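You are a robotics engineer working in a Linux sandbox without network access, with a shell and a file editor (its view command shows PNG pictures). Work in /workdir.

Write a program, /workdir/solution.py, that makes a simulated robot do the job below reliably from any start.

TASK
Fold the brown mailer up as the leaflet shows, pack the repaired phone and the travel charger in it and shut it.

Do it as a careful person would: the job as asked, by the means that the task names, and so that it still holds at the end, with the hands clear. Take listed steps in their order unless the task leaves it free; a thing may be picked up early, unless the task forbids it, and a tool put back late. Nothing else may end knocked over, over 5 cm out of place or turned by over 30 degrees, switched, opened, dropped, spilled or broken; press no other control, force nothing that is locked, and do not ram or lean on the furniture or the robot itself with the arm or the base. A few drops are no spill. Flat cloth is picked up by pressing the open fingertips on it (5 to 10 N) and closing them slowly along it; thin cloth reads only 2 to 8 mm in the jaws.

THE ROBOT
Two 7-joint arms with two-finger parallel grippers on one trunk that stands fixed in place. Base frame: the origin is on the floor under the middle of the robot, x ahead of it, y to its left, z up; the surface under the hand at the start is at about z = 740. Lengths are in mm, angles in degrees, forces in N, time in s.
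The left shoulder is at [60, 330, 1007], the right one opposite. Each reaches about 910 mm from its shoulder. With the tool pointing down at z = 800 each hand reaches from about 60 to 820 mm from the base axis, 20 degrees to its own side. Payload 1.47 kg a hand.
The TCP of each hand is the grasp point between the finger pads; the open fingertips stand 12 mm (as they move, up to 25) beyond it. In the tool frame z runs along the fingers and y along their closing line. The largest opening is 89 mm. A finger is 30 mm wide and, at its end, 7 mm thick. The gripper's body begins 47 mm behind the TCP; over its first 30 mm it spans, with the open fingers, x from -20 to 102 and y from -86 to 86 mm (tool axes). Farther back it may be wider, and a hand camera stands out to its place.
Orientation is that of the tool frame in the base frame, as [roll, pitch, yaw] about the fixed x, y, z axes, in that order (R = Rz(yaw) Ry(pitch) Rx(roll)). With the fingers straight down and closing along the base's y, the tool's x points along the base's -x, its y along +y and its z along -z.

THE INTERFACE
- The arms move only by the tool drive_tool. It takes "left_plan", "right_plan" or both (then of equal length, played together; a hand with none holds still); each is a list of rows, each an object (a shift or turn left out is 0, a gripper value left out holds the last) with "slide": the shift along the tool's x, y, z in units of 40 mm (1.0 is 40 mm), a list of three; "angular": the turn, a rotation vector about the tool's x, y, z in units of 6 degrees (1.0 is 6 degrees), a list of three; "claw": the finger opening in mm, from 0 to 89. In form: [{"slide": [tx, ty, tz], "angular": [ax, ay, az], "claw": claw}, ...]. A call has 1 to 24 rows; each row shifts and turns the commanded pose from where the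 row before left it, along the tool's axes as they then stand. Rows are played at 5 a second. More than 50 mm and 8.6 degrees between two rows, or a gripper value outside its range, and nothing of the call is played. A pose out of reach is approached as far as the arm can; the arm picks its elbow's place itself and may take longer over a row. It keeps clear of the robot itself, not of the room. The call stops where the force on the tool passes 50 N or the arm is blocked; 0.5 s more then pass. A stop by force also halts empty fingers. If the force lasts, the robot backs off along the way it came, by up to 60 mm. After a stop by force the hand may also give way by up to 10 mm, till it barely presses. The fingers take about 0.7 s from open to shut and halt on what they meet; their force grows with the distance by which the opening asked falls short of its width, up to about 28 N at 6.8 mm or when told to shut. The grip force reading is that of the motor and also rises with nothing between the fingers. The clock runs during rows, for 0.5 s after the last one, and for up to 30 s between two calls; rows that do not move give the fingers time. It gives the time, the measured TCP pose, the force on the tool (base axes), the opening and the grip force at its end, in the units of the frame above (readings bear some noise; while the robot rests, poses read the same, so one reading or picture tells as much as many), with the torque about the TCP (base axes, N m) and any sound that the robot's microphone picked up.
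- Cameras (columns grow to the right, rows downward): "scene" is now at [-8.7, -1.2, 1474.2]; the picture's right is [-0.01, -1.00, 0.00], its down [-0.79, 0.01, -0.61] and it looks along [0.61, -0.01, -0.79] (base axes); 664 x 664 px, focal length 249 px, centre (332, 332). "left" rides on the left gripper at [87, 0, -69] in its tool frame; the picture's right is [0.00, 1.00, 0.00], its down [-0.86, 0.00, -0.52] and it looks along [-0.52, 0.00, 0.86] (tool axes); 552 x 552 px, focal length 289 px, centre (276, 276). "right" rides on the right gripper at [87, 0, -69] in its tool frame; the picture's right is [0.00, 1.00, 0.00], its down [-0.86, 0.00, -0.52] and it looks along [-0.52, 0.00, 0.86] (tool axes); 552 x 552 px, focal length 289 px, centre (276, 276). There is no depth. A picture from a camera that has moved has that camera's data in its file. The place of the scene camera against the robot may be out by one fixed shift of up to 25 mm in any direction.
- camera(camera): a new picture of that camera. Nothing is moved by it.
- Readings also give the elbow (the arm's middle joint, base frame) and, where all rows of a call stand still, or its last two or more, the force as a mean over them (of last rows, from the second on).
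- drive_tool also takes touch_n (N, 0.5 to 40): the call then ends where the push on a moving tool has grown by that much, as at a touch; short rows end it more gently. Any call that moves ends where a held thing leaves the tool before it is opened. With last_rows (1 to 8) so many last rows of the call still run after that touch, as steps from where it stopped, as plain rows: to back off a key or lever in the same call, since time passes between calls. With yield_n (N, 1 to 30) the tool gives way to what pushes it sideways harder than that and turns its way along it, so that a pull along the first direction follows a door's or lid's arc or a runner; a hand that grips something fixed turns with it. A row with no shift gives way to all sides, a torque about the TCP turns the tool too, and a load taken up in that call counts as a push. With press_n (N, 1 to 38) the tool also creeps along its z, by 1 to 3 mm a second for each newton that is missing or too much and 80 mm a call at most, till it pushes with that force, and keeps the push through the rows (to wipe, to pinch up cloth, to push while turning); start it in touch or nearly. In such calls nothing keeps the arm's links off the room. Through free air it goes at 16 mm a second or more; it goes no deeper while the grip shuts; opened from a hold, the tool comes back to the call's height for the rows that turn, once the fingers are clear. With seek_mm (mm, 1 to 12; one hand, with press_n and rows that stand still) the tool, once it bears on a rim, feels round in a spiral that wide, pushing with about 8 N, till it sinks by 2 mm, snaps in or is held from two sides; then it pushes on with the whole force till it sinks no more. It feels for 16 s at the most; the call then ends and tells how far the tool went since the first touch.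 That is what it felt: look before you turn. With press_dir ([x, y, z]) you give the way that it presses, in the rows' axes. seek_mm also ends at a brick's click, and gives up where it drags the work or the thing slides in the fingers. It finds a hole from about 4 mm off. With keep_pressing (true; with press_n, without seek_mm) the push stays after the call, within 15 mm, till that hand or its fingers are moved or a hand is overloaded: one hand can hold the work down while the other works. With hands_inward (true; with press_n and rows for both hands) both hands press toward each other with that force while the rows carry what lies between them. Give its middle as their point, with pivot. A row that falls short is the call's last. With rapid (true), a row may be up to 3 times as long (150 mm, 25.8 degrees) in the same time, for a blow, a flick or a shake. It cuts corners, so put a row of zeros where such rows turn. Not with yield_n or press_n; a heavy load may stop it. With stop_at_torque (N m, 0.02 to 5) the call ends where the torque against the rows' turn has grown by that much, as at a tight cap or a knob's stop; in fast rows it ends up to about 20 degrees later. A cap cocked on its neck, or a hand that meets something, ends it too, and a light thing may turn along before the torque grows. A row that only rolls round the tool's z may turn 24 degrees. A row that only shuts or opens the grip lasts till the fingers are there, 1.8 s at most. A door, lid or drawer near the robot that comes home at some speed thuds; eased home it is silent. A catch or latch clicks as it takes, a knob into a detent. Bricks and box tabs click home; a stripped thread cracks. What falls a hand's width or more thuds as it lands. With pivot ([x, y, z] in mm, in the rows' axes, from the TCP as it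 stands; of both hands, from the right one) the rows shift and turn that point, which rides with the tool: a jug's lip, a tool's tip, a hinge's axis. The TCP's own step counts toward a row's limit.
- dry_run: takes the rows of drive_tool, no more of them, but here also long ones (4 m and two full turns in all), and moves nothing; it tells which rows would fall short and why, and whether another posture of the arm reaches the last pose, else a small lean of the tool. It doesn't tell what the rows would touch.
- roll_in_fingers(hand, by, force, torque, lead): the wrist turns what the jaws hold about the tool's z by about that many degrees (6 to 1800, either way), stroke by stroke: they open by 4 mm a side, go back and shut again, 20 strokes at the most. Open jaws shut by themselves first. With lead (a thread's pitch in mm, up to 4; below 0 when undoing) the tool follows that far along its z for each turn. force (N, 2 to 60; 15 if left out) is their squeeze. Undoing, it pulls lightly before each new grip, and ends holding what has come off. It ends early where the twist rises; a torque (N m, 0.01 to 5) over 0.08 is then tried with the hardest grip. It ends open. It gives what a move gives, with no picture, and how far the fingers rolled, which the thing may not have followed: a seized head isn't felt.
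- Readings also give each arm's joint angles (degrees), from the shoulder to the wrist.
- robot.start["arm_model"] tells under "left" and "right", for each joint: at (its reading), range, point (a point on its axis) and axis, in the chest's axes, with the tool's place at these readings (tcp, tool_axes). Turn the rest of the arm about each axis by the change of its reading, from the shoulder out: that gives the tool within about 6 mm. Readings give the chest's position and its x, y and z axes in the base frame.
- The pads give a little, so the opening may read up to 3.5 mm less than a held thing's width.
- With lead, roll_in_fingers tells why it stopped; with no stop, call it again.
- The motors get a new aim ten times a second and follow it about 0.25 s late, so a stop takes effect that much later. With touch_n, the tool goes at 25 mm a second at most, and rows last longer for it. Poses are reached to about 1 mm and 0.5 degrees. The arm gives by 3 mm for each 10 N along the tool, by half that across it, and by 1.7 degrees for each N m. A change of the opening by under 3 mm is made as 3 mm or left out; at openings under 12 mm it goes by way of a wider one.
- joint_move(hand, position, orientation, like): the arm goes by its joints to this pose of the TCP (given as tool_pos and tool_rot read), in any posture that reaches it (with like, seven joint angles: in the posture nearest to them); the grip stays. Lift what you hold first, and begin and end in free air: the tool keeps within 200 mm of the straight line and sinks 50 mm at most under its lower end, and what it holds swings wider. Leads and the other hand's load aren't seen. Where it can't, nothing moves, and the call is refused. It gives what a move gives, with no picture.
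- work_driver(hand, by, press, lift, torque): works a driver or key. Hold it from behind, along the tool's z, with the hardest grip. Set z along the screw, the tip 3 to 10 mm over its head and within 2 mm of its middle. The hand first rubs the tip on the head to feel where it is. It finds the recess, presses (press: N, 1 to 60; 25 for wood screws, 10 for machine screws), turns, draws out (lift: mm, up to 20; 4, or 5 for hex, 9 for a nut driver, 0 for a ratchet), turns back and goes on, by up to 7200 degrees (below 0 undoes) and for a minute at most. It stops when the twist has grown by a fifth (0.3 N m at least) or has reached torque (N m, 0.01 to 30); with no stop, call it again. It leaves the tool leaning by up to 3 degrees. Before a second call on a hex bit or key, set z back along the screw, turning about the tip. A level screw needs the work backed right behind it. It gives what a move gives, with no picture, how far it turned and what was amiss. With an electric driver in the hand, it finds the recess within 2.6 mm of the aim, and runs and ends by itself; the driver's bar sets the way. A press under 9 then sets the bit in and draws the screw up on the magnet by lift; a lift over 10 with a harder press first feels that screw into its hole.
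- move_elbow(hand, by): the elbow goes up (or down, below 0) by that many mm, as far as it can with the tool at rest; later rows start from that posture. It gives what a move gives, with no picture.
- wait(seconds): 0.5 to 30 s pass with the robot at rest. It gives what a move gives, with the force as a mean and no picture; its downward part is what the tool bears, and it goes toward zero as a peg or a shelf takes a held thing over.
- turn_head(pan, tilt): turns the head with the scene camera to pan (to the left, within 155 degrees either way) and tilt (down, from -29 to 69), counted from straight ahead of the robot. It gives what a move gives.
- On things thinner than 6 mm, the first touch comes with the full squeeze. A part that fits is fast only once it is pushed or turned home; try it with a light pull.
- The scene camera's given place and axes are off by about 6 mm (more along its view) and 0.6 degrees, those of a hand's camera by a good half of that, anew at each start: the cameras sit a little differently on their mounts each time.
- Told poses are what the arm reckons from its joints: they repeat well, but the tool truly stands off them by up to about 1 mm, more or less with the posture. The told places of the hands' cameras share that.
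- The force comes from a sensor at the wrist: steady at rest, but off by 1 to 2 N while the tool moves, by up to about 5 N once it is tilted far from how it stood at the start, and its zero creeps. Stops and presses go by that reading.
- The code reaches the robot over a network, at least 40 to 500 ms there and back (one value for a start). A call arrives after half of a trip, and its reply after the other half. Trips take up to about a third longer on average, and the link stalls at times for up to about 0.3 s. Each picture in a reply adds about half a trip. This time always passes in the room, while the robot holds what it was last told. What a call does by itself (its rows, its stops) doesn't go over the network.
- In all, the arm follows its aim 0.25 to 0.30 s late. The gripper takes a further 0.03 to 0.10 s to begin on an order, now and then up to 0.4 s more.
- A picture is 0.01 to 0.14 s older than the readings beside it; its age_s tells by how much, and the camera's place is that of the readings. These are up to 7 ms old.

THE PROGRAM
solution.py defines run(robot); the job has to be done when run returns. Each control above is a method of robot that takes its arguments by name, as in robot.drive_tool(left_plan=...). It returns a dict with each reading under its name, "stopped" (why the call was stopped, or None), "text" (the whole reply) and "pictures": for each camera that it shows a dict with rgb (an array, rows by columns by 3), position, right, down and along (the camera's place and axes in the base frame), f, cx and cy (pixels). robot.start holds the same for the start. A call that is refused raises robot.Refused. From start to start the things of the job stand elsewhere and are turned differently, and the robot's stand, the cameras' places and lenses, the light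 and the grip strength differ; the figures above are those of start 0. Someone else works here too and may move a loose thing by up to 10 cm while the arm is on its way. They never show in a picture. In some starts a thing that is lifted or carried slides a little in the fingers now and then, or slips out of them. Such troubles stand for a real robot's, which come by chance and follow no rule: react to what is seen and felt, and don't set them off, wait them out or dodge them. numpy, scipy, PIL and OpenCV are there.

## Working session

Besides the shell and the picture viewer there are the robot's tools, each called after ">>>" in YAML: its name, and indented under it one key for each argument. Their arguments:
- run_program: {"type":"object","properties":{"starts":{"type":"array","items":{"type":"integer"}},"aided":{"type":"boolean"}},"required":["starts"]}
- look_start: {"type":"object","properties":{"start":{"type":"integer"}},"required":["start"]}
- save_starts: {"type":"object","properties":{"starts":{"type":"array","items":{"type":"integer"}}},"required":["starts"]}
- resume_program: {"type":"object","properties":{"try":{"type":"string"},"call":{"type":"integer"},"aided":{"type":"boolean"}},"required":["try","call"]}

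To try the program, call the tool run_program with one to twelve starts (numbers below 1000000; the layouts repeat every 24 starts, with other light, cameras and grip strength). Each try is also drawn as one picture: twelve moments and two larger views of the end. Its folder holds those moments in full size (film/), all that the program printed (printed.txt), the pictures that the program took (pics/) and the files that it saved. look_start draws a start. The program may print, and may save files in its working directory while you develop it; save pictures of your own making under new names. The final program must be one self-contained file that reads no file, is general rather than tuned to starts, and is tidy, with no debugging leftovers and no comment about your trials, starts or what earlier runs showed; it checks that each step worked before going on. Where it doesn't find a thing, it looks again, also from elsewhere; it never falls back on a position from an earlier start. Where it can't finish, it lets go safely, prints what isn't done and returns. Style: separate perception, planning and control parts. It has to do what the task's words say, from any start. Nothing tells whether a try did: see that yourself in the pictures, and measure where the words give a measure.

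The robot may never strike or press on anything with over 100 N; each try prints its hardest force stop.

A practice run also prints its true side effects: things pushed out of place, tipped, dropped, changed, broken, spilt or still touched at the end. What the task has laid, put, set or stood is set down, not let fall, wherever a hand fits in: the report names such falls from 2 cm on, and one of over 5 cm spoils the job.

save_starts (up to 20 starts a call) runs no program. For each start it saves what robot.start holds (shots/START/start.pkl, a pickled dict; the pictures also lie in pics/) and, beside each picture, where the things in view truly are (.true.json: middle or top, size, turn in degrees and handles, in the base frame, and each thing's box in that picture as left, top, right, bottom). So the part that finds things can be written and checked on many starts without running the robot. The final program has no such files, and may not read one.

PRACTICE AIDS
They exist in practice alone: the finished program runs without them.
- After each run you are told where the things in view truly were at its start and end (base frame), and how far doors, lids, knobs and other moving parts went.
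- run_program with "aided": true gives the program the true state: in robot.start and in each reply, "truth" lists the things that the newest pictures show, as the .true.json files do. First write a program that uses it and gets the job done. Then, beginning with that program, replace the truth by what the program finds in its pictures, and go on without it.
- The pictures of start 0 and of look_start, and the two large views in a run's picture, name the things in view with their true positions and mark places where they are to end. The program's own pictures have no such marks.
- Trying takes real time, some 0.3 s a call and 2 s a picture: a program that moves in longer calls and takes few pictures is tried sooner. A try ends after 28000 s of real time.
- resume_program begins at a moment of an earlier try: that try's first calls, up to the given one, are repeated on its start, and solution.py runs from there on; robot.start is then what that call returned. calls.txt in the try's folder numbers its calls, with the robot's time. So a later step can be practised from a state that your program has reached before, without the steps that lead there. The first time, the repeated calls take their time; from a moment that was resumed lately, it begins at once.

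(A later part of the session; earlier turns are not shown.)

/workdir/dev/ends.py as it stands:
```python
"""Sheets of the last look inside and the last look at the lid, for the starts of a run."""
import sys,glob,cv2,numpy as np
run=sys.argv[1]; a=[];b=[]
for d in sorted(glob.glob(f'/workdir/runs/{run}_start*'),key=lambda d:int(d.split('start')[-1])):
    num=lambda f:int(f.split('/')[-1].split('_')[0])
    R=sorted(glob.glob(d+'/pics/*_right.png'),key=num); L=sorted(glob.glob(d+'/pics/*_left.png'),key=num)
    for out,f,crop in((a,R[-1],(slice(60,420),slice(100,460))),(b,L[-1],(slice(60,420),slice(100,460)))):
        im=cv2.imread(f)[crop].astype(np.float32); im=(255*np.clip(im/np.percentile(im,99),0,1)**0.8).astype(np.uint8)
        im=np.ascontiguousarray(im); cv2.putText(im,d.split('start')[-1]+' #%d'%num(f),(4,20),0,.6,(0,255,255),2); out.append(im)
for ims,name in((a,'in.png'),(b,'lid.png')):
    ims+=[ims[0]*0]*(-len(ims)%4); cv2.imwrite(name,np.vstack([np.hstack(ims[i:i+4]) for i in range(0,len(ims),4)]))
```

```bash
cd /workdir; cat src/p5_job.py
```

```text
# ======================================================================== the job

def search(find, views):
    """Looks for something in one view after another."""
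    for view in views:
        try:
            return find(view)
        except Trouble as trouble:
            reason = trouble
    raise reason


class Workplace:
    """The hands and the eyes, and what is known of the things on the bench."""

    def __init__(self, robot):
        self.link, self.sight = Link(robot), Sight()
        self.hands = {name: Hand(self.link, name) for name in SIDES}
        for hand, partner in permutations(self.hands.values()):
            hand.partner = partner
        self.mailer = self.station = self.overview = self.close_view = None
        self.things, self.boxed, self.charger_side = {}, set(), 1
        self.raised, self.latched = set(), set()
        self.blocked = {PHONE: [], CHARGER: []}  # grasps at which the fingers did not get down

    def know(self, mailer):
        self.mailer = mailer
        for hand in self.hands.values():
            hand.frame = Frame(mailer.place, flipped=hand.name == 'left')

    def assume(self, folds):
        self.know(self.mailer._replace(folds={**self.mailer.folds, **folds}))

    def fold(self, name):
        return self.mailer.folds.get(name, 0)

    def pair(self, side):
        """The hand that works on this side, and the one that holds the mailer meanwhile."""
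        return self.hands[side], self.hands[side].partner

    def view(self, camera):
        picture = self.link.picture(camera)
        return View(camera, picture, {name: (*hand.pose(), hand.opening()) for name, hand in self.hands.items()})

    def view_from(self, hand, aim):
        hand.enter([aim.aside(), aim])
        hand.go([aim])
        self.close_view = self.view(hand.name)
        hand.go([aim.aside(z=aim.point[2])])
        return self.close_view

    def take_overview(self):
        for hand in self.hands.values():
            hand.rest()
        self.overview = self.view('scene')

    def look(self, hand, expected=(), aim=LOOK_LOW):
        """Finds the mailer anew, and the folds that are expected at new angles. A surprise takes a second view."""
        hand.withdraw()
        views, expected = [self.view_from(hand, aim)], dict(expected)
        with suppress(Trouble):
            mailer = self.sight.follow_mailer(views, self.mailer, expected)
            if all(abs(mailer.folds[name] - angle) < 7 for name, angle in expected.items()):
                return self.know(mailer)
        self.know(self.sight.follow_mailer(views + [self.view_from(hand, LOOK_WIDE)], self.mailer, expected))

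    def find(self, thing, view, nearby=False):
        self.things[thing] = self.sight.find_thing(view, thing, self.mailer, self.things, nearby)

    def hold_down(self, hand, aim, force, by=()):
        if hand.hold is not aim:
            hand.withdraw()
            hand.press(aim, force, by)

    def hold_wall(self, hand, aim):
        if hand.hold is not aim:
            hand.withdraw()
            hand.pinch(aim, 44)
            hand.push((0, 0, -12))

    def holder_last(self):
        return sorted(self.hands.values(), key=lambda hand: hand.hold is not None)

    def free_hands(self):
        for hand in self.holder_last():
            hand.withdraw()


# ------------------------------------------------------------------------ finding things

def find_blank(work, pans):
    work.link.call('turn_head', pan=next(pans), tilt=55)
    work.take_overview()
    work.know(work.sight.find_blank(work.overview))


def calibrate(work):
    """Views of the flat blank from several sides tell how the cameras really sit."""
    views = []
    for hand in work.hands.values():
        with hand.working_in(Frame(calibration_place(work.mailer.place), flipped=hand.name == 'left')):
            for aim in CALIBRATION:
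                hand.enter([aim])
                views.append(work.view(hand.name))
        hand.rest()
    work.know(work.sight.calibrate(work.overview, views, work.mailer))
    work.station = station_behind(work.sight.bench_edge(work.overview))
    for hand in work.hands.values():
        hand.home = Frame(work.station, flipped=hand.name == 'left')


def bench_views(work):
    """The overview, and then a view from each hand over its half of the bench."""
    yield work.overview
    for hand in work.hands.values():
        with hand.working_in(hand.home):
            view = work.view_from(hand, LOOK_WIDE)
        yield view


def find_things(work):
    """Finds the things that are not in the mailer."""
    for thing in (PHONE, CHARGER):
        if thing not in work.boxed:
            search(partial(work.find, thing), bench_views(work))


def survey(work):
    work.take_overview()
    work.know(search(work.sight.find_blank, bench_views(work)))
    find_things(work)


# ------------------------------------------------------------------------ carrying

Carry = namedtuple('Carry', 'cost hand grasp goal aims')


def risk_of(work, thing, obstacles, grasp):
    """What speaks against a grasp: little room, a long reach, a hold off the middle, or that it was blocked."""
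    place = work.things[thing]
    room, ahead = room_for(grasp.opened(grasp.width + 16), obstacles)
    room = min(room, room_for(grasp.moved(z=LOW), obstacles)[0])
    failures = sum(np.linalg.norm(grasp.point - other.point) < 9 and abs(grasp.axes[:, 1] @ other.axes[:, 1]) > 0.9
                   for other in work.blocked[thing])
    return (8 * max(0, 6 - room) + max(0, ahead - max(740, place[0] + 50))
            + 1.5 * np.linalg.norm(grasp.point[:2] - place[:2]) + 120 * failures)


def carries(work, thing, goals, lean, packing):
    """The ways to take a thing with that lean of the hand and to bring it to a goal, with their costs."""
    place, edges = work.things[thing], mailer_edges(state_of(work.mailer)).points
    obstacles = np.vstack([edges[edges[:, 2] > BENCH + 10]] + [
        np.insert(outline_of(other, at), 2, BENCH + 12, 1) for other, at in work.things.items() if other != thing])
    risk = partial(risk_of, work, thing, obstacles)
    for centred in grasps(thing, place, lean, packing):
        grasp = centred if packing else min(centred, *off_centre(thing, centred), key=risk)
        for (hand, goal), turn in product(goals, (0, 180, -180)):
            goal = vec(*goal[:2], place[2] + wrap(goal[2] - place[2], 180) + turn)
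            way = [carried(grasp, place, stop).moved(z=height) for stop, height in carry_way(place, goal, work.mailer)]
            if packing and way[-1].axes[1, 0] * (goal[1] - work.mailer.place[1]) > 0:
                continue
            aims = [grasp.drawn_back(130), grasp, *way, carried(grasp, place, goal)]
            with hand.working_in(WORLD):
                postures = hand.arm.postures([hand.target(aim) for aim in aims], CARRY_SWINGS)
            if postures:
                yield Carry(postures[0][0] + risk(grasp) + 0.1 * np.linalg.norm(goal - place), hand, grasp, goal, aims)


def plan_carry(work, thing, choices, packing):
    """The best way to a goal (hand, place) of the first choice that has one; the hand leans only if it has to."""
    for goals, leans in product(choices, ((0,), (18, -18), (32, -32))[:1 if packing else 3]):
        options = [option for lean in leans for option in carries(work, thing, goals, lean, packing)]
        if options:
            return min(options, key=lambda option: option.cost)
    raise Trouble(f'no hand gets the {thing.name} to its place')


def close_views(work, hand):
    """The hand's view from where it is, and then one from further back."""
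    yield work.view(hand.name)
    here = hand.place(commanded=True)
    hand.go([here.drawn_back(70)])
    view = work.view(hand.name)
    hand.go([here])
    yield view


def close_in(work, thing, hand, grasp):
    """Brings the fingers down around a thing, aiming anew on the way, and gives the last aim."""
    boxed = in_tray(work.mailer, work.things[thing])
    for distance in (70 if boxed else 45, 0):
        believed = work.things[thing]
        with suppress(Trouble):  # it may not show in the hand's own shadow, and then the fingers will tell
            search(partial(work.find, thing, nearby=True), close_views(work, hand))
        place = work.things[thing]
        if np.linalg.norm(place - believed) > 25:
            raise Trouble(f'the {thing.name} has been moved')
        grasp = carried(grasp, believed, place)
        hand.settle()
        around = grasp.opened(grasp.width + (8 if boxed else 20))
        if hand.go([around.drawn_back(distance)], touch=not distance and 4):
            work.blocked[thing].append(grasp)
            raise Trouble(f'the fingers did not get down around the {thing.name}')
    work.blocked[thing].clear()
    return grasp


def take(work, thing, plan):
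    """Grips a thing as planned, and gives the aim at which the hand holds it."""
    hand = plan.hand
    hand.enter([aim.opened(WIDE) for aim in plan.aims], CARRY_SWINGS)
    grasp = close_in(work, thing, hand, plan.grasp)
    hand.hold, hand.pinching = grasp, True
    if abs(hand.grip(0) - grasp.width + 1) > 4:
        raise Trouble(f'the fingers missed the {thing.name}')
    return grasp.opened(0)


def lower_into_mailer(work, thing, hand, aim, goal):
    """Lowers a thing between the walls, allowing for how it has slid in the fingers. True if it reached the floor."""
    for trust in (1, 1, 0):
        seen = work.sight.held_thing(work.view(hand.name), thing, work.mailer, goal, OVER_THE_RIM)
        over_seat = aim.moved(*(goal[:2] - seen[:2]) * trust, CARD)
        height = hand.touch_down(over_seat, above=OVER_THE_RIM - CARD) - over_seat.point[2]
        if height < 27:
            if height > 10:  # it stands on the edge of the other thing
                hand.touch_down(over_seat.moved(*3 * unit(goal[:2] - work.mailer.place[:2])), above=height + 3)
            return True
        hand.go([aim.moved(z=OVER_THE_RIM)], step=25, carrying=True)
    return False


def carry(work, thing, choices, packing=False):
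    """Takes a thing from where it lies and sets it down at a goal, on the bench or in the mailer."""
    plan = plan_carry(work, thing, choices, packing)
    hand, goal = plan.hand, plan.goal
    with hand.working_in(WORLD):
        grasp = take(work, thing, plan)
        place, width = work.things[thing], round(hand.opening())
        way = [carried(grasp, place, stop).moved(z=height) for stop, height in carry_way(place, goal, work.mailer)]
        try:
            hand.go(way, step=25, carrying=True)
            if not packing:
                hand.touch_down(carried(grasp, place, goal), above=24, below=8)
                work.things[thing] = goal
            elif lower_into_mailer(work, thing, hand, carried(grasp, place, goal), goal):
                work.things[thing] = goal
            else:
                hand.touch_down(grasp, by=way[::-1], above=LOW)
        finally:
            hand.grip(width + (7 if packing else 16))
            hand.hold, hand.pinching = None, False
            hand.go([hand.place(commanded=True).drawn_back(150)])


def hands_for(work, place):
    """The hands that may take a thing from a place; none reaches across the standing mailer."""
    if not work.mailer.folds or in_tray(work.mailer, place):
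        return list(work.hands.values())
    return [work.hands['left' if place[1] > work.mailer.place[1] else 'right']]


def park(work, thing):
    """Lays a thing aside where the bench is bare, in easy reach if there is room."""
    place, clutter = work.things[thing], work.sight.clutter(work.overview)
    taken = np.vstack([room_taken(work.mailer, work.station), clutter[distances_to(thing, place, clutter) > 28]]
                      + [outline_of(other, at) for other, at in work.things.items() if other != thing])
    carry(work, thing, [[(hand, spot) for hand in hands_for(work, place)
                         for spot in islice(parking_spots(thing, place, taken, hand.arm, reach), 2)]
                        for reach in (620, 780)])


# ------------------------------------------------------------------------ getting ready

def at_station(work):
    offset = work.mailer.place - work.station
    return abs(offset[0]) < 7 and abs(offset[1]) < 12 and abs(wrap(offset[2])) < 3.5


def in_the_way(work):
    """The things that lie on the blank's route."""
    cover = route_cover(work.mailer.place, work.station)
    return [thing for thing, place in work.things.items() if distances_to(thing, place, cover).min() < 22]


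def bring_to_station(work):
    """Clears the blank's route, or else slides it a stretch of its way."""
    for thing in in_the_way(work):
        return park(work, thing)
    for ways in drag_ways(work.mailer.place, work.station):
        if all(in_reach(work.hands[name].arm, aims) for name, aims in ways.items()):
            return drag_along(work.link, {work.hands[name]: aims for name, aims in ways.items()}, 14)
    raise Trouble('no hand reaches the mailer')


# ------------------------------------------------------------------------ folding

def lift_front_edge(hand, x, radius, angle, preload):
    """A finger pad presses on the cut edge and lifts it by friction, about a crease at that radius."""
    edge = front_edge(x)
    hand.enter([edge.aside(), edge, edge.moved(y=radius / 2, z=radius)])
    hand.touch_down(edge.moved(y=-7), by=[edge.moved(y=-8, z=110)], below=6)
    hand.shift((0, 9, -0.5), step=3)
    hand.push((0, preload, -3), rounds=5, tolerance=1.5)
    if abs(hand.place(edge.pad).point[1] - edge.point[1]) > 5:
        raise Trouble('the finger did not find the edge of the card')
    start = hand.place(edge.pad, commanded=True)
    radius -= GIVE * preload
    crease = start.point + vec(0, radius, 0)
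    hand.go([start._replace(point=arc(crease, radius, a, FORWARD)) for a in span(0, angle, np.degrees(7 / radius))])
    hand.link.wait(1)
    off = start._replace(point=arc(crease, radius + 22, angle, FORWARD))
    hand.go([off, off.moved(y=-40), off.moved(y=-40, z=max(0, 130 - off.point[2]))])


def loosen_back(work, preloads):
    """Raises the base against the held back wall, which leaves their crease a little bent."""
    worker, holder = work.pair('right')
    work.hold_down(holder, HOLD_BACK, (0, -7, -34))
    work.look(worker)
    lift_front_edge(worker, 30, 173.5, 56, next(preloads))


def level_base(work):
    """Presses the base flat, so that the loosened back wall shows how far it stands off the bench."""
    worker, holder = work.pair('right')
    worker.withdraw()
    work.hold_down(holder, HOLD_FRONT_OF_BASE, (0, 0, -20))
    work.look(worker, {'back': 18})


def raise_back(work):
    worker, holder = work.pair('right')
    if work.fold('back') < 45:
        if holder.hold is not HOLD_FRONT_OF_BASE:
            level_base(work)
        aims = [under_lid(angle) for angle in span(max(5, work.fold('back') - 11), 105, 5)]
        worker.enter([aims[0].aside()] + aims[::5])
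        worker.go([aims[0].moved(190, -100, 110), aims[0].moved(60, 5, 60), aims[0].moved(45, 5, 15), aims[0]])
        worker.go(aims, step=18)
        work.link.wait(3)
        worker.go([under_lid(angle) for angle in span(100, 40, 10)])
        worker.withdraw()
    work.hold_down(holder, HOLD_FLAP, (0, 0, -25))
    work.look(worker, {'back': 51}, LOOK_HIGH)
    aims = [under_lid(angle) for angle in span(work.fold('back') - 16, 143, 5)]
    worker.enter([aims[0].aside()] + aims[::5])
    worker.go([aims[0].moved(190, -60, 30), aims[0].moved(60, 5, 0), aims[0]])
    worker.go(aims, step=18)
    work.link.wait(12)
    worker.go([under_lid(angle) for angle in span(135, 62, 10)])
    worker.shift((130, 0, 0))


def loosen_front(work, preloads):
    worker, holder = work.pair('right')
    work.hold_down(holder, HOLD_BACK_OF_BASE, (0, -7, -34))
    work.look(worker)
    lift_front_edge(worker, 45, 60.5, 88, next(preloads))


def push_front(worker, first, last, dwell):
    aims = [on_front(angle) for angle in span(first, last, 5)]
    worker.enter([aims[0].aside()] + aims[::6])
    worker.go([aims[0].moved(0, -25, 90), aims[0].moved(0, -18, 0), aims[0]])
    worker.go(aims, step=10)
    worker.link.wait(dwell)
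    clear = on_front(100).moved(y=-35, z=12)
    worker.go([on_front(angle) for angle in span(last, 100, 5)] + [clear], step=10)
    worker.shift((0, 0, 60))


def raise_front(work):
    worker, holder = work.pair('right')
    if holder.hold is not HOLD_BACK_OF_BASE:
        work.hold_down(holder, HOLD_BACK_OF_BASE, (0, -7, -34))
        work.look(worker)
    push_front(worker, max(39, work.fold('front') - 10), 145, 12)


def fold_ears(work, side):
    worker, holder = work.pair(side)
    worker.withdraw()
    work.hold_down(holder, HOLD_BASE, (0, 0, -25))
    work.look(worker)
    walls = [wall for wall in ('back', 'front') if work.fold(f'{side} {wall} ear') <= 80]
    worker.enter([on_ear(walls[0], 0).aside()] + [on_ear(wall, angle) for wall in walls for angle in (0, 70, 150)])
    for wall in walls:
        start, end = on_ear(wall, 0, gap=10), on_ear(wall, 70)
        worker.go([start.moved(70, 0, 80), start.moved(35, 0, 10), start])
        worker.go([on_ear(wall, angle) for angle in span(0, 152, 8)], step=10)
        work.link.wait(12)
        worker.go([on_ear(wall, angle) for angle in span(142, 70, 10)] + [end.moved(40, 0, 15), end.moved(70, 0, 70)],
                  step=20)


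def straighten_front(work):
    worker, holder = work.pair('left')
    worker.withdraw()
    work.hold_down(holder, HOLD_BASE, (0, 0, -25))
    push_front(worker, work.fold('front') - 12, 97, 3)


def hold_for_rolling(work, holder):
    """Takes hold of the mailer so that its back wall stands upright, and gives the line that it tilts about."""
    if holder.name in work.latched:
        work.hold_wall(holder, PINCH_SIDE)
        return vec(98, 0, 0)
    if not holder.pinching:
        holder.withdraw()
        upright = on_lid_corner(88, work.fold('lid'))
        holder.pinch(on_lid_corner(work.fold('back'), work.fold('lid')), 56, [upright], aside=(20, 160))
        holder.go([upright], step=6, turn=4)
        holder.push((0, 0, -10))
    return vec(226, 0, 0)


def swing_back_wall(work, holder, angle):
    """Sets the back wall to an angle, as long as no rolled wall holds it yet."""
    if not work.latched:
        holder.go([holder.place(commanded=True).turned(rot('x', angle - work.fold('back')), BACK_CREASE)], step=3)
        work.assume({'back': angle})


def press_tabs_home(work, worker):
    """Pushes the rolled wall down, and again with a firm grip if need be. True once both of its tabs have clicked."""
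    due = 2 * len(work.latched) + 2
    for firm in (False, True):
        if firm:
            worker.ease()
            worker.grip(18)
            worker.shift((0, 0, 24 - worker.place().point[2]), step=6)
            worker.grip(0)
            swing_back_wall(work, worker.partner, 93)
        for _ in range(6):
            if work.link.clicks < due and worker.force()[2] < 30:
                worker.shift((0, 0, -4), step=2)
        if work.link.clicks >= due:
            return True
    return False


def raise_flap(worker, holder, pivot):
    """Tilts the mailer to get a finger under the flat side flap, and raises that."""
    aims = [under_flap(angle) for angle in span(21, 90, 5)]
    worker.enter([aims[0].aside()] + aims[::4] + rolling()[::2] + squeezing()[-1:], ROLL_SWINGS)
    worker.go([aims[0].moved(60, 0, 90), aims[0].moved(50, 0, 10)])
    holder.ease()
    level = holder.place(commanded=True)
    holder.go([level.turned(rot('y', np.degrees(66 / (226 + pivot[0]))), pivot)], step=12, turn=3)
    worker.go(aims[:1])
    holder.go([level], step=10, turn=3)
    holder.push((0, 0, -12))
    worker.go(aims, step=12)


def roll_side(work, side):
    """Rolls a side flap up, over the ears and down inside, till its tabs click into the base."""
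    worker, holder = work.pair(side)
    worker.withdraw()
    pivot = hold_for_rolling(work, holder)
    work.look(worker, {'back': 87})
    swing_back_wall(work, holder, 85)  # keeps the lid's wing behind the rising flap
    if side in work.raised:
        aims = rolling_again()
        worker.enter([aims[0].aside()] + aims[::2] + squeezing()[-1:], ROLL_SWINGS)
        worker.go(aims[:1])
    else:
        aims = rolling()
        raise_flap(worker, holder, pivot)
        work.raised.add(side)
    work.assume(sprung(side))
    worker.go(aims, step=6)
    swing_back_wall(work, holder, 90)  # lowers the back ear under the rolled wall
    worker.hold, worker.pinching = PINCH_SIDE.moved(), True
    worker.go(squeezing(), step=3)
    for lean in (4, 8, 0, -5, 6, 0):
        if worker.opening() > 11 or lean == 0:
            worker.go([worker.place(commanded=True)._replace(axes=tool(0, lean, FORWARD))], turn=2)
    if press_tabs_home(work, worker):
        work.latched.add(side)
        work.assume({**TRAY, **rolled(side)})


def look_at_side(work, side):
    loose = ['back'] * (not work.latched) + list(sprung(side)) * (side in work.raised - work.latched)
    work.look(work.hands[side], {name: work.fold(name) for name in loose})


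def fold_wing(work, side):
    """Leaves a wing a little short of square, so that it will spring against the side wall and hold the lid."""
    worker, holder = work.pair(side)
    worker.withdraw()
    work.hold_wall(holder, PINCH_FRONT)
    work.look(worker, aim=LOOK_HIGH)
    start, end = on_wing(0, gap=14), on_wing(70)
    worker.enter([start.aside(20), start, on_wing(80), on_wing(155)], swings=(0, 20, 40))
    worker.go([start.moved(70, 12, 0), start])
    worker.go([on_wing(angle) for angle in span(0, 155, 8)], step=10)
    work.link.wait(12)
    worker.go([on_wing(angle) for angle in span(146, 70, 10)] + [end.moved(80, 0, 10)], step=15)


def lid_angle(work):
    """How far the lid leans from upright toward the front."""
    return work.fold('back') + work.fold('lid') - 90


def fold_tuck(work):
    """Bends the tuck flap forward while the lid swings back, which leaves the tray open."""
    worker, holder = work.pair('right')
    worker.withdraw()
    work.hold_wall(holder, PINCH_FRONT)
    work.look(worker, {'lid': work.fold('lid'), 'tuck': work.fold('tuck')}, LOOK_HIGH)
    first, last = vec(lid_angle(work), lid_angle(work) + work.fold('tuck')), vec(-75, 68)
    aims = [on_tuck(*(first + (last - first) * part)) for part in np.linspace(0, 1, 17)]
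    worker.pinch(aims[0], 44, aims[4::4], swings=(40, 55, 70), aside=(0, 280))
    worker.go(aims, step=10, turn=5)
    work.link.wait(12)
    worker.go([on_tuck(*(last * part)) for part in np.linspace(1, 0.6, 6)], step=10, turn=5)
    worker.grip(30)
    worker.hold, worker.pinching = None, False
    clear = worker.place(commanded=True).drawn_back(70)
    worker.go([clear, clear._replace(point=vec(*clear.point[:2], max(clear.point[2], 240)))])


# ------------------------------------------------------------------------ packing and shutting

def is_packed(work, thing):
    if thing not in work.boxed:
        return False
    offset = (work.things[thing] - seat_in(work.mailer, thing, work.charger_side)) @ Frame(work.mailer.place).axes
    return abs(offset[0]) < 6.5 and abs(offset[1]) < 20 and abs(wrap(offset[2], 180)) < 12


def is_awkward(work, thing):
    """Whether a thing on the bench is too far off to be taken upright, or leaves no room for the fingers."""
    place = work.things[thing]
    others = np.vstack([mailer_edges(state_of(work.mailer)).points[:, :2], outline_of(PHONE, work.things[PHONE])])
    crowded = len(work.blocked[thing]) > 1 or (thing is CHARGER and distances_to(thing, place, others).min() < 20)
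    far = min(np.linalg.norm(place[:2] - hand.arm.shoulder[:2]) for hand in work.hands.values()) > 640
    return (crowded or far) and not in_tray(work.mailer, place)


def pack(work):
    """Sets the next thing into its seat, once none lies awkwardly."""
    work.free_hands()
    work.take_overview()
    try:
        find_things(work)
    except Trouble:
        if distances_to(PHONE, work.things[PHONE], work.things[CHARGER][:2]) > 15:
            raise
        return park(work, PHONE)  # it lies where the charger was
    for thing in (CHARGER, PHONE):
        if is_awkward(work, thing):
            return park(work, thing)
    if not work.boxed:
        work.charger_side = 1 if work.things[CHARGER][1] < work.mailer.place[1] else -1
    thing = CHARGER if is_packed(work, PHONE) else PHONE
    seat = seat_in(work.mailer, thing, work.charger_side)
    carry(work, thing, [[(hand, seat) for hand in hands_for(work, work.things[thing])]], packing=True)


def look_inside(work):
    """Looks for the things that should be in the mailer, from both sides if one of them does not show."""
    due, work.boxed = {thing for thing, place in work.things.items() if in_tray(work.mailer, place)}, set()
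    work.free_hands()
    for hand in work.hands.values():
        work.look(hand, {'lid': work.fold('lid')}, LOOK_HIGH)
        for thing in due - work.boxed:
            with suppress(Trouble):
                work.find(thing, work.close_view, nearby=True)
                work.boxed.add(thing)
        if work.boxed == due:
            return


def is_shut(work):
    return lid_angle(work) > 82


def shut(work):
    worker, holder = work.pair('left')
    worker.withdraw()
    work.hold_down(holder, HOLD_RIM, (0, 0, -12), nudging())
    work.look(worker, {'lid': work.fold('lid')}, LOOK_HIGH)
    aims = [shutting(angle) for angle in span(lid_angle(work) - 5, 96, 3)]
    worker.enter([aims[0].aside(aims[0].point[1], aims[0].point[2] + 40)] + aims[::8], swings=(20, 40, 55))
    worker.go([aims[0].moved(z=32), aims[0]])
    try:
        worker.go(aims, step=10, rows=8)
        work.link.wait(15)
    finally:
        worker.shift((0, 0, 60), step=8)
    work.free_hands()


# ------------------------------------------------------------------------ the sequence

Step = namedtuple('Step', 'words do check done tries', defaults=(3,))


def steps(work):
    def looking(side, expected=(), aim=LOOK_LOW):
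        return partial(work.look, work.hands[side], expected, aim)

    def folded(angle, *panels):
        return lambda: all(work.fold(panel) > angle for panel in panels)

    yield Step('find the mailer', partial(find_blank, work, cycle((0, 15, -15))), None, lambda: work.mailer)
    yield Step('measure the mailer', partial(calibrate, work), None, lambda: work.station is not None)
    yield Step('find the phone and the charger', partial(survey, work), None, lambda: len(work.things) == 2)
    yield Step('bring the mailer to the hands', partial(bring_to_station, work), partial(survey, work),
               lambda: at_station(work) and not in_the_way(work), 24)
    yield Step('loosen the back wall', partial(loosen_back, work, cycle((10, 12, 14))), partial(level_base, work),
               folded(10, 'back'), 8)
    yield Step('raise the back wall', partial(raise_back, work), looking('right', {'back': 80}, LOOK_HIGH),
               folded(73, 'back'))
    yield Step('loosen the front wall', partial(loosen_front, work, cycle((12, 14, 16))),
               looking('right', {'front': 46}), folded(36, 'front'), 8)
    yield Step('raise the front wall', partial(raise_front, work), looking('right', {'front': 84}), folded(75, 'front'))
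    for side in SIDES:
        ears = {f'{side} back ear': 85, f'{side} front ear': 85}
        yield Step(f'fold the {side} ears in', partial(fold_ears, work, side),
                   looking(side, {**ears, 'front': 77, 'back': 76}), folded(77, *ears))
    yield Step('set the front wall upright', partial(straighten_front, work), looking('left', {'front': 85}),
               folded(81, 'front'))
    for side in SIDES:
        yield Step(f'roll the {side} wall in', partial(roll_side, work, side), partial(look_at_side, work, side),
                   lambda side=side: side in work.latched)
    for side in reversed(SIDES):
        yield Step(f'fold the {side} wing in', partial(fold_wing, work, side),
                   looking(side, {f'{side} wing': 87}, LOOK_HIGH), folded(79, f'{side} wing'))
    yield Step('fold the tuck flap', partial(fold_tuck, work), looking('right', {'lid': -43, 'tuck': 86}, LOOK_HIGH),
               folded(75, 'tuck'))
    yield Step('pack the phone and the charger', partial(pack, work), partial(look_inside, work),
               lambda: is_packed(work, PHONE) and is_packed(work, CHARGER), 20)
    yield Step('shut the lid', partial(shut, work), looking('left', {'lid': 91, 'tuck': 90}, LOOK_SIDE),
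               partial(is_shut, work), 4)


def attempt(action, words):
    try:
        action()
        return True
    except (Trouble, ValueError) as trouble:
        print(f'Trouble while trying to {words}: {trouble}.')
        return False


def let_go(work):
    for hand in work.holder_last():
        attempt(hand.withdraw, 'let go')


def carry_out(work, step):
    """Does a step, and does it again while a look at the result shows that it is not done."""
    for _ in range(step.tries):
        if step.done():
            return True
        if not attempt(step.do, step.words):
            let_go(work)
        if step.check:
            attempt(step.check, 'look')
    return step.done()


def run(robot):
    work = Workplace(robot)
    todo = list(steps(work))
    while todo and carry_out(work, todo[0]):
        todo.pop(0)
    let_go(work)
    print('Not done: ' + '; '.join(step.words for step in todo) + '.' if todo else 'The mailer is packed and shut.')
```

```bash
cd /workdir; cat dev/w11.py; cat dev/w10.py | head -60; cat dev/drive.py; cat dev/rs.sh; cat dev/w9.py; (cd dev; python ends.py 085)
```

```text
"""The charger against the phone, in all attitudes: room at the grasp that the planner picks."""
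from w10 import *
import sys
rng=np.random.default_rng(1); rooms=[]; import time; t0=time.time()
def finger_gap(g,other,at):
    """True gap between the fingers' footprints (10 to 23 mm off the faces, 30 wide) and the other thing."""
    x,y=np.meshgrid(np.linspace(-15,15,11),np.r_[np.linspace(0,23,8)]+g.width/2)
    p=np.vstack([g.point[:2]+x.reshape(-1,1)*M.unit(g.axes[:2,0])+s*y.reshape(-1,1)*g.axes[:2,1] for s in(1,-1)])
    return M.distances_to(other,at,p).min()
def pick(w):
    w.sight.clutter=lambda v:np.zeros((0,2)); out=[]
    M.carry=lambda work,thing,choices,packing=False: out.append(M.plan_carry(work,thing,choices,packing))
    M.park(w,M.CHARGER); return out[0]
w=scene((517,-235,-17),(565,-255,128)); p=pick(w); print('966:',p.grasp.point,p.grasp.width,'gap',finger_gap(p.grasp,M.PHONE,w.things[M.PHONE]),'goal',p.goal)
while time.time()-t0<100:
    ph=M.vec(rng.uniform(440,640),rng.uniform(-300,-220),rng.uniform(0,360)); d=M.heading(rng.uniform(0,360))[:2]; yaw=rng.uniform(0,180); gap=rng.choice([0.1,0.1,5,12])
    r=next(r for r in np.arange(30,130,.5) if M.distances_to(M.PHONE,ph,M.outline_of(M.CHARGER,np.r_[ph[:2]+r*d,yaw])).min()>gap)
    ch=np.r_[ph[:2]+r*d,yaw]
    if ch[1]>-165: continue
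    w=scene(ph,ch); p=pick(w); rooms.append((finger_gap(p.grasp,M.PHONE,ph),np.linalg.norm(p.grasp.point[:2]-ch[:2])))
rooms=np.array(rooms); print(len(rooms),'cases; gaps',np.sort(rooms[:,0])[:12].round(1),'off centre in',(rooms[:,1]>1).sum())
"""Room for the fingers at each grasp of the charger beside the dropped phone."""
import drive,pickle,numpy as np
M=drive.load()
class R: start=pickle.load(open('../shots/6/start.pkl','rb'))
def scene(phone,charger):
    w=M.Workplace(R); w.station=M.STATION
    w.know(M.Mailer(M.vec(439,-2,-91),{**M.TRAY,**M.rolled('left'),**M.rolled('right'),'lid':-43,'tuck':86,'left wing':87,'right wing':87}))
    w.things={M.PHONE:M.vec(*phone),M.CHARGER:M.vec(*charger)}; return w
if __name__=='__main__':
    w=scene((517,-235,-17),(565,-255,128))
    for t,o in((M.CHARGER,M.PHONE),(M.PHONE,M.CHARGER)):
        obs=np.insert(M.outline_of(o,w.things[o]),2,752,1)
        for g in M.grasps(t,w.things[t],0,False): print(t.name,'width',g.width,[round(M.room_for(g.opened(g.width+e),obs)[0],1) for e in(6,10,16,20)])
"""Development driver: runs the parts in src with logging, optional truth instead of vision, and resumable states."""
import os,sys,pickle,time,types,traceback,numpy as np
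np.set_printoptions(precision=1,suppress=True,linewidth=220)
PARTS=['p1_model','p2_sight','p3_plan','p4_control','p5_job']
def source(): return ''.join(open(f'/workdir/src/{p}.py').read() for p in PARTS if os.path.exists(f'/workdir/src/{p}.py'))
def load():
    M=types.ModuleType('sol'); sys.modules['sol']=M
    for p in PARTS:
        f=f'/workdir/src/{p}.py'
        if os.path.exists(f): exec(compile(open(f).read(),f,'exec'),M.__dict__)
    return M
NAMES={'front':'front wall','back':'back wall','lid':'lid','tuck':'tuck flap'}
for s in('left','right'):
    NAMES.update({f'{s} {k}':f'{s} {v}' for k,v in {'front ear':'front ear','back ear':'back ear','outer':'outer wall','top':'wall top','inner':'inner wall','wing':'lid wing'}.items()})
THING={'phone':'repaired phone','charger':'travel charger'}
AB=lambda n:''.join(w[0] for w in n.split()).upper()
def true_mailer(T): m=T['brown mailer']; return np.array([*m['centre'][:2],m['yaw']],float),{k:T[v]['now'] for k,v in NAMES.items() if v in T}
def true_thing(T,name): t=T[THING[name]]; return np.array([*t['centre'][:2],t['yaw']],float)
class Stop(BaseException): pass
def run(robot,resume=None,until=None,patch=None,skip=(),record=True,strict=False):
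    M=load(); T={}; log=open('log.txt','w',buffering=1); t0=time.time(); S=types.SimpleNamespace(n=0,shown={},work=None,rec=0,step='')
    def upd(r):
        for t in r.get('truth') or []: T[t['name'].replace('brown mailer ','')]=t
    upd(robot.start)
    def changes():
        if 'brown mailer' not in T or S.work is None or S.work.mailer is None: return ''
        p,f=true_mailer(T); q=S.work.mailer.place; d=M.Frame(q).point_in(np.r_[p[:2],740])[:2]; dy=M.wrap(p[2]-q[2])
        now={AB(k):round(v) for k,v in f.items()}; now['box']=f'({d[0]:.0f},{d[1]:.0f},{dy:.0f})'; now['tilt']=T['brown mailer']['tilt']
        for n in THING:
            if THING[n] in T: t=T[THING[n]]; now[n]=f"({t['centre'][0]:.0f},{t['centre'][1]:.0f},{t['centre'][2]-740:.0f},{t['yaw']:.0f},t{t['tilt']})"
        out=' '.join(f'{k}={v}' for k,v in now.items() if S.shown.get(k,0)!=v); S.shown=now; return out
    call=M.Link.call
    def logged(self,name,**k):
        try: r=call(self,name,**k)
        except M.Trouble as e: log.write(f'   {e}\n'[:300]); raise
        S.n+=1; upd(r); hs=[h for h in('left','right') if h+'_plan' in k or k.get('hand')==h]; where=''
        fr=[f for f in traceback.extract_stack() if f.filename.endswith('p5_job.py')]
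        if S.work:
            for h in hs:
                H=S.work.hands[h]; where+=f' {h[0]}{H.place().point} w{H.opening():.0f} F{H.force()}'
                if name=='joint_move': where+=f' q{H.reading("joint angles").round().astype(int)}'
            for h,H in S.work.hands.items():
                if h not in hs and H.hold: where+=f' [{h[0]}F{H.force().round().astype(int)}]'
        extra=[l[:160] for l in r['text'].split('\n') if 'heard' in l or 'out of reach' in l]+(['touch' if 'as was asked' in r['stopped'] else r['stopped'][:130]] if r.get('stopped') else [])
        log.write(f"{S.n} t{self.readings['time_s']:.0f} {fr[-1].name if fr else ''}:{fr[-1].lineno if fr else ''} {name[:5]}{where} {changes()} {' | '.join(extra)}\n")
        return r
    M.Link.call=logged
    if not hasattr(M,'View'): M.View=lambda camera,picture,hands,*a: (camera,picture,hands)
    view=M.Workplace.view
    def viewed(self,camera):
        v=view(self,camera); S.last=S.__dict__.get('last',[])[-11:]+[(v,dict(camera=camera,picture=S.pic,hands={n:(*h.pose(),h.opening()) for n,h in self.hands.items()},
            joints={n:h.reading('joint angles') for n,h in self.hands.items()},truth=dict(T),call=S.n))]
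        return v
    M.Workplace.view=viewed
    pic=M.Link.picture
    def pictured(self,c): S.pic=pic(self,c); return S.pic
    M.Link.picture=pictured
    def plain(a):
        if isinstance(a,M.Mailer): return ('Mailer',a.place,dict(a.folds))
        if isinstance(a,M.Thing): return ('Thing',a.name)
        if isinstance(a,dict): return {plain(k):plain(v) for k,v in a.items()}
        return a
    def wrapped(name,f):
        def g(self,view,*a,**k):
            views=view if isinstance(view,list) else [view]+(a[0] if name=='calibrate' else []); args=a[1:] if name=='calibrate' else a
            data=[d for v in views for w,d in S.last if w is v]; t=time.time(); res=None; S.cl=S.sc=np.nan
            try: res=f(self,view,*a,**k); return res
            finally:
                if record and data:
                    S.rec+=1; pickle.dump(dict(name=name,views=data,args=[plain(x) for x in args],kw=plain(k),step=S.step,result=plain(res),errors=self.errors),open(f'look_{S.rec:03d}.pkl','wb'))
                msg=''; TT=data[-1]['truth'] if data else T
                if isinstance(res,M.Mailer):
                    msg=f'{res.place} '+' '.join(f'{AB(k)}={res.folds[k]:.0f}' for k in (a[1] if name=='follow_mailer' else ()))
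                    if 'brown mailer' in TT:
                        p,fo=true_mailer(TT); e=np.r_[M.Frame(p).point_in(np.r_[res.place[:2],740])[:2],M.wrap(res.place[2]-p[2])]
                        msg+=f' ERR {e} '+' '.join(f'{AB(k)}{res.folds.get(k,0)-v:+.0f}' for k,v in fo.items() if abs(res.folds.get(k,0)-v)>4)
                elif isinstance(res,np.ndarray) and a and isinstance(a[0],M.Thing):
                    msg=f'{a[0].name} {res}'
                    if THING[a[0].name] in TT: e=res[:3]-true_thing(TT,a[0].name); e[2]=M.wrap(e[2],180); msg+=f' ERR {e}'
                else: msg=(a[0].name+' ' if a and isinstance(a[0],M.Thing) else '')+str(res)
                log.write(f'   SEEN {S.rec} {name} {str().join(v.camera[0] for v in views)} {msg} sc{S.sc:.2f} cl{S.cl:.2f} ({time.time()-t:.1f}s)\n')
        return g
    cl,sp=M.clarity,M.spot
    def clarity(*a,**k): S.cl=cl(*a,**k); return S.cl
    def spot(*a,**k): r=sp(*a,**k); S.sc=r[0]; return r
    M.clarity,M.spot=clarity,spot
    for name in('follow_mailer','find_blank','calibrate','find_thing','held_thing','bench_edge'):
        setattr(M.Sight,name,wrapped(name,getattr(M.Sight,name)))
    init=M.Workplace.__init__
    def inited(self,robot): init(self,robot); S.work=self
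    M.Workplace.__init__=inited
    def save(work,tag):
        holds={id(v):k for k,v in M.__dict__.items() if isinstance(v,M.Aim)}
        st=dict(T=T,n=S.n,step=S.step,model={k:S.model[k] for k in('arm_model','chest position')},
                work={k:v for k,v in work.__dict__.items() if k not in('link','hands','sight','overview','close_view')},sight=work.sight.__dict__,overview=work.overview,
                hands={n:dict(home=h.home,width=h.width,zero=h.zero,command=h.command,pinching=h.pinching,hold=holds.get(id(h.hold),h.hold)) for n,h in work.hands.items()})
        pickle.dump(st,open(f'state_{S.n}.pkl','wb'))
    carry_out=M.carry_out
    def carried_out(work,step):
        if step.words==until: raise Stop
        if step.words in skip or (S.skipping and step.words!=S.skipping): return True
        S.skipping=None; S.step=step.words
        def do():
            save(work,step.words); log.write(f'=== {step.words} (resume at {S.n})\n'); n=S.start=S.n
            if strict and S.prev==step.words and 'bring' not in step.words and 'pack' not in step.words: print('RETRY needed:',step.words); raise Stop
            S.prev=step.words
            try: step.do()
            except M.Trouble as e:
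                log.write(f'   TROUBLE {e}\n')
                if strict and not('phone' in str(e) or 'charger' in str(e) or 'slipped' in str(e)): print(n,'TROUBLE',e); raise Stop
                raise
        def check():
            try: step.check and step.check()
            finally:
                if work.mailer and 'bring' not in step.words and 'pack' not in step.words and not step.done(): print(f'{S.start} {step.words}:',' '.join(f'{AB(k)}={v:.0f}' for k,v in work.mailer.folds.items() if abs(v-S.folds.get(k,0))>3)); S.folds=dict(work.mailer.folds)
        return carry_out(work,step._replace(do=do,check=check))
    M.carry_out=carried_out; S.skipping=S.prev=None; S.folds={}; S.model=robot.start
    if resume:
        st=pickle.load(open('/workdir/runs/'+resume,'rb')); T.update(st['T']); S.n=st['n']; S.skipping=st['step']; S.model=st['model']
        if 'left_tool_pos' not in robot.start: robot.start.update(robot.wait(seconds=.5)); S.n+=1
        robot.start.update(st['model'])
        def restore(work,robot):
            inited(work,robot)
            work.__dict__.update(st['work']); work.sight.__dict__.update(st['sight']); work.overview=st['overview']; work.know(work.mailer); S.folds=dict(work.mailer.folds)
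            for n,d in st['hands'].items():
                work.hands[n].__dict__.update(d)
                if isinstance(d['hold'],str): work.hands[n].hold=getattr(M,d['hold'])
        M.Workplace.__init__=restore
    S.T=T; S.log=log
    if patch: patch(M,S)
    try: M.run(robot)
    except Stop: pass
    print(f'{S.n} calls, {time.time()-t0:.0f} s')
#!/bin/bash
# writes a dev solution.py: rs.sh "<arguments of drive.run>"
cat > /workdir/solution.py <<EOT
import sys; sys.path.insert(0,'/workdir/dev')
import drive
def run(robot): drive.run(robot,$1)
EOT
"""Replays the perception and the drag plan of try 082/493 with the program as it ran."""
import types,pickle,json,cv2,numpy as np
np.set_printoptions(precision=1,suppress=True)
def mod(f): m=types.ModuleType('m'); exec(compile(open(f).read(),f,'exec'),m.__dict__); return m
M=mod('../runs/082_start493/solution.py'); N=mod('../solution.py'); D='../runs/082_start493/pics/'
def view(n):
    d=json.load(open(D+n+'.json')); d['rgb']=cv2.imread(D+n+'.png')[...,::-1]; cam=n.split('_')[1]
    if cam=='scene': return M.View(cam,d,{'x':(np.array([-999,0,0.]),np.eye(3),0)})
    R=np.array([d[k] for k in('right','down','along')]).T@np.array([[0,1,0],[-.857,0,-.515],[-.515,0,.857]])
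    return M.View(cam,d,{cam:(np.array(d['position'])-R@[87,0,-69],R,89)})
S=M.Sight(); ov=view('018_scene'); b=S.find_blank(ov)
b=S.calibrate(ov,[view(n) for n in('024_right','030_right','033_right','045_left','052_left','054_left')],b)
edge=S.bench_edge(ov); station=M.station_behind(edge); print('blank',b.place,'edge',edge,'station',station)
st=pickle.load(open('../shots/493/start.pkl','rb')); arms={n:M.Arm(st,n) for n in M.SIDES}; print('shoulder',arms['right'].shoulder)
def target(aim): return M.WORLD.pose_out(aim.point-aim.axes@M.fingertip(aim.width,aim.pad),aim.axes)
def report(ways):
    return [(n,a[0].point[:2],a[-1].point[:2],'far %.0f'%max(np.linalg.norm(x.point[:2]-arms[n].shoulder[:2]) for x in a),
             'postures %d'%len(arms[n].postures([target(x) for x in [a[0].moved(z=100)]+a[::4]],M.CARRY_SWINGS))) for n,a in ways.items()]
for n in('078_scene','080_scene','090_scene'):
    p=S.find_blank(view(n)).place; print(n,p); print('  as run',*report(M.drag_ways(p,station)))
    print('  now   ',*report(next(w for w in N.drag_ways(p,station) if all(N.in_reach(arms[h],a) for h,a in w.items()))))
```

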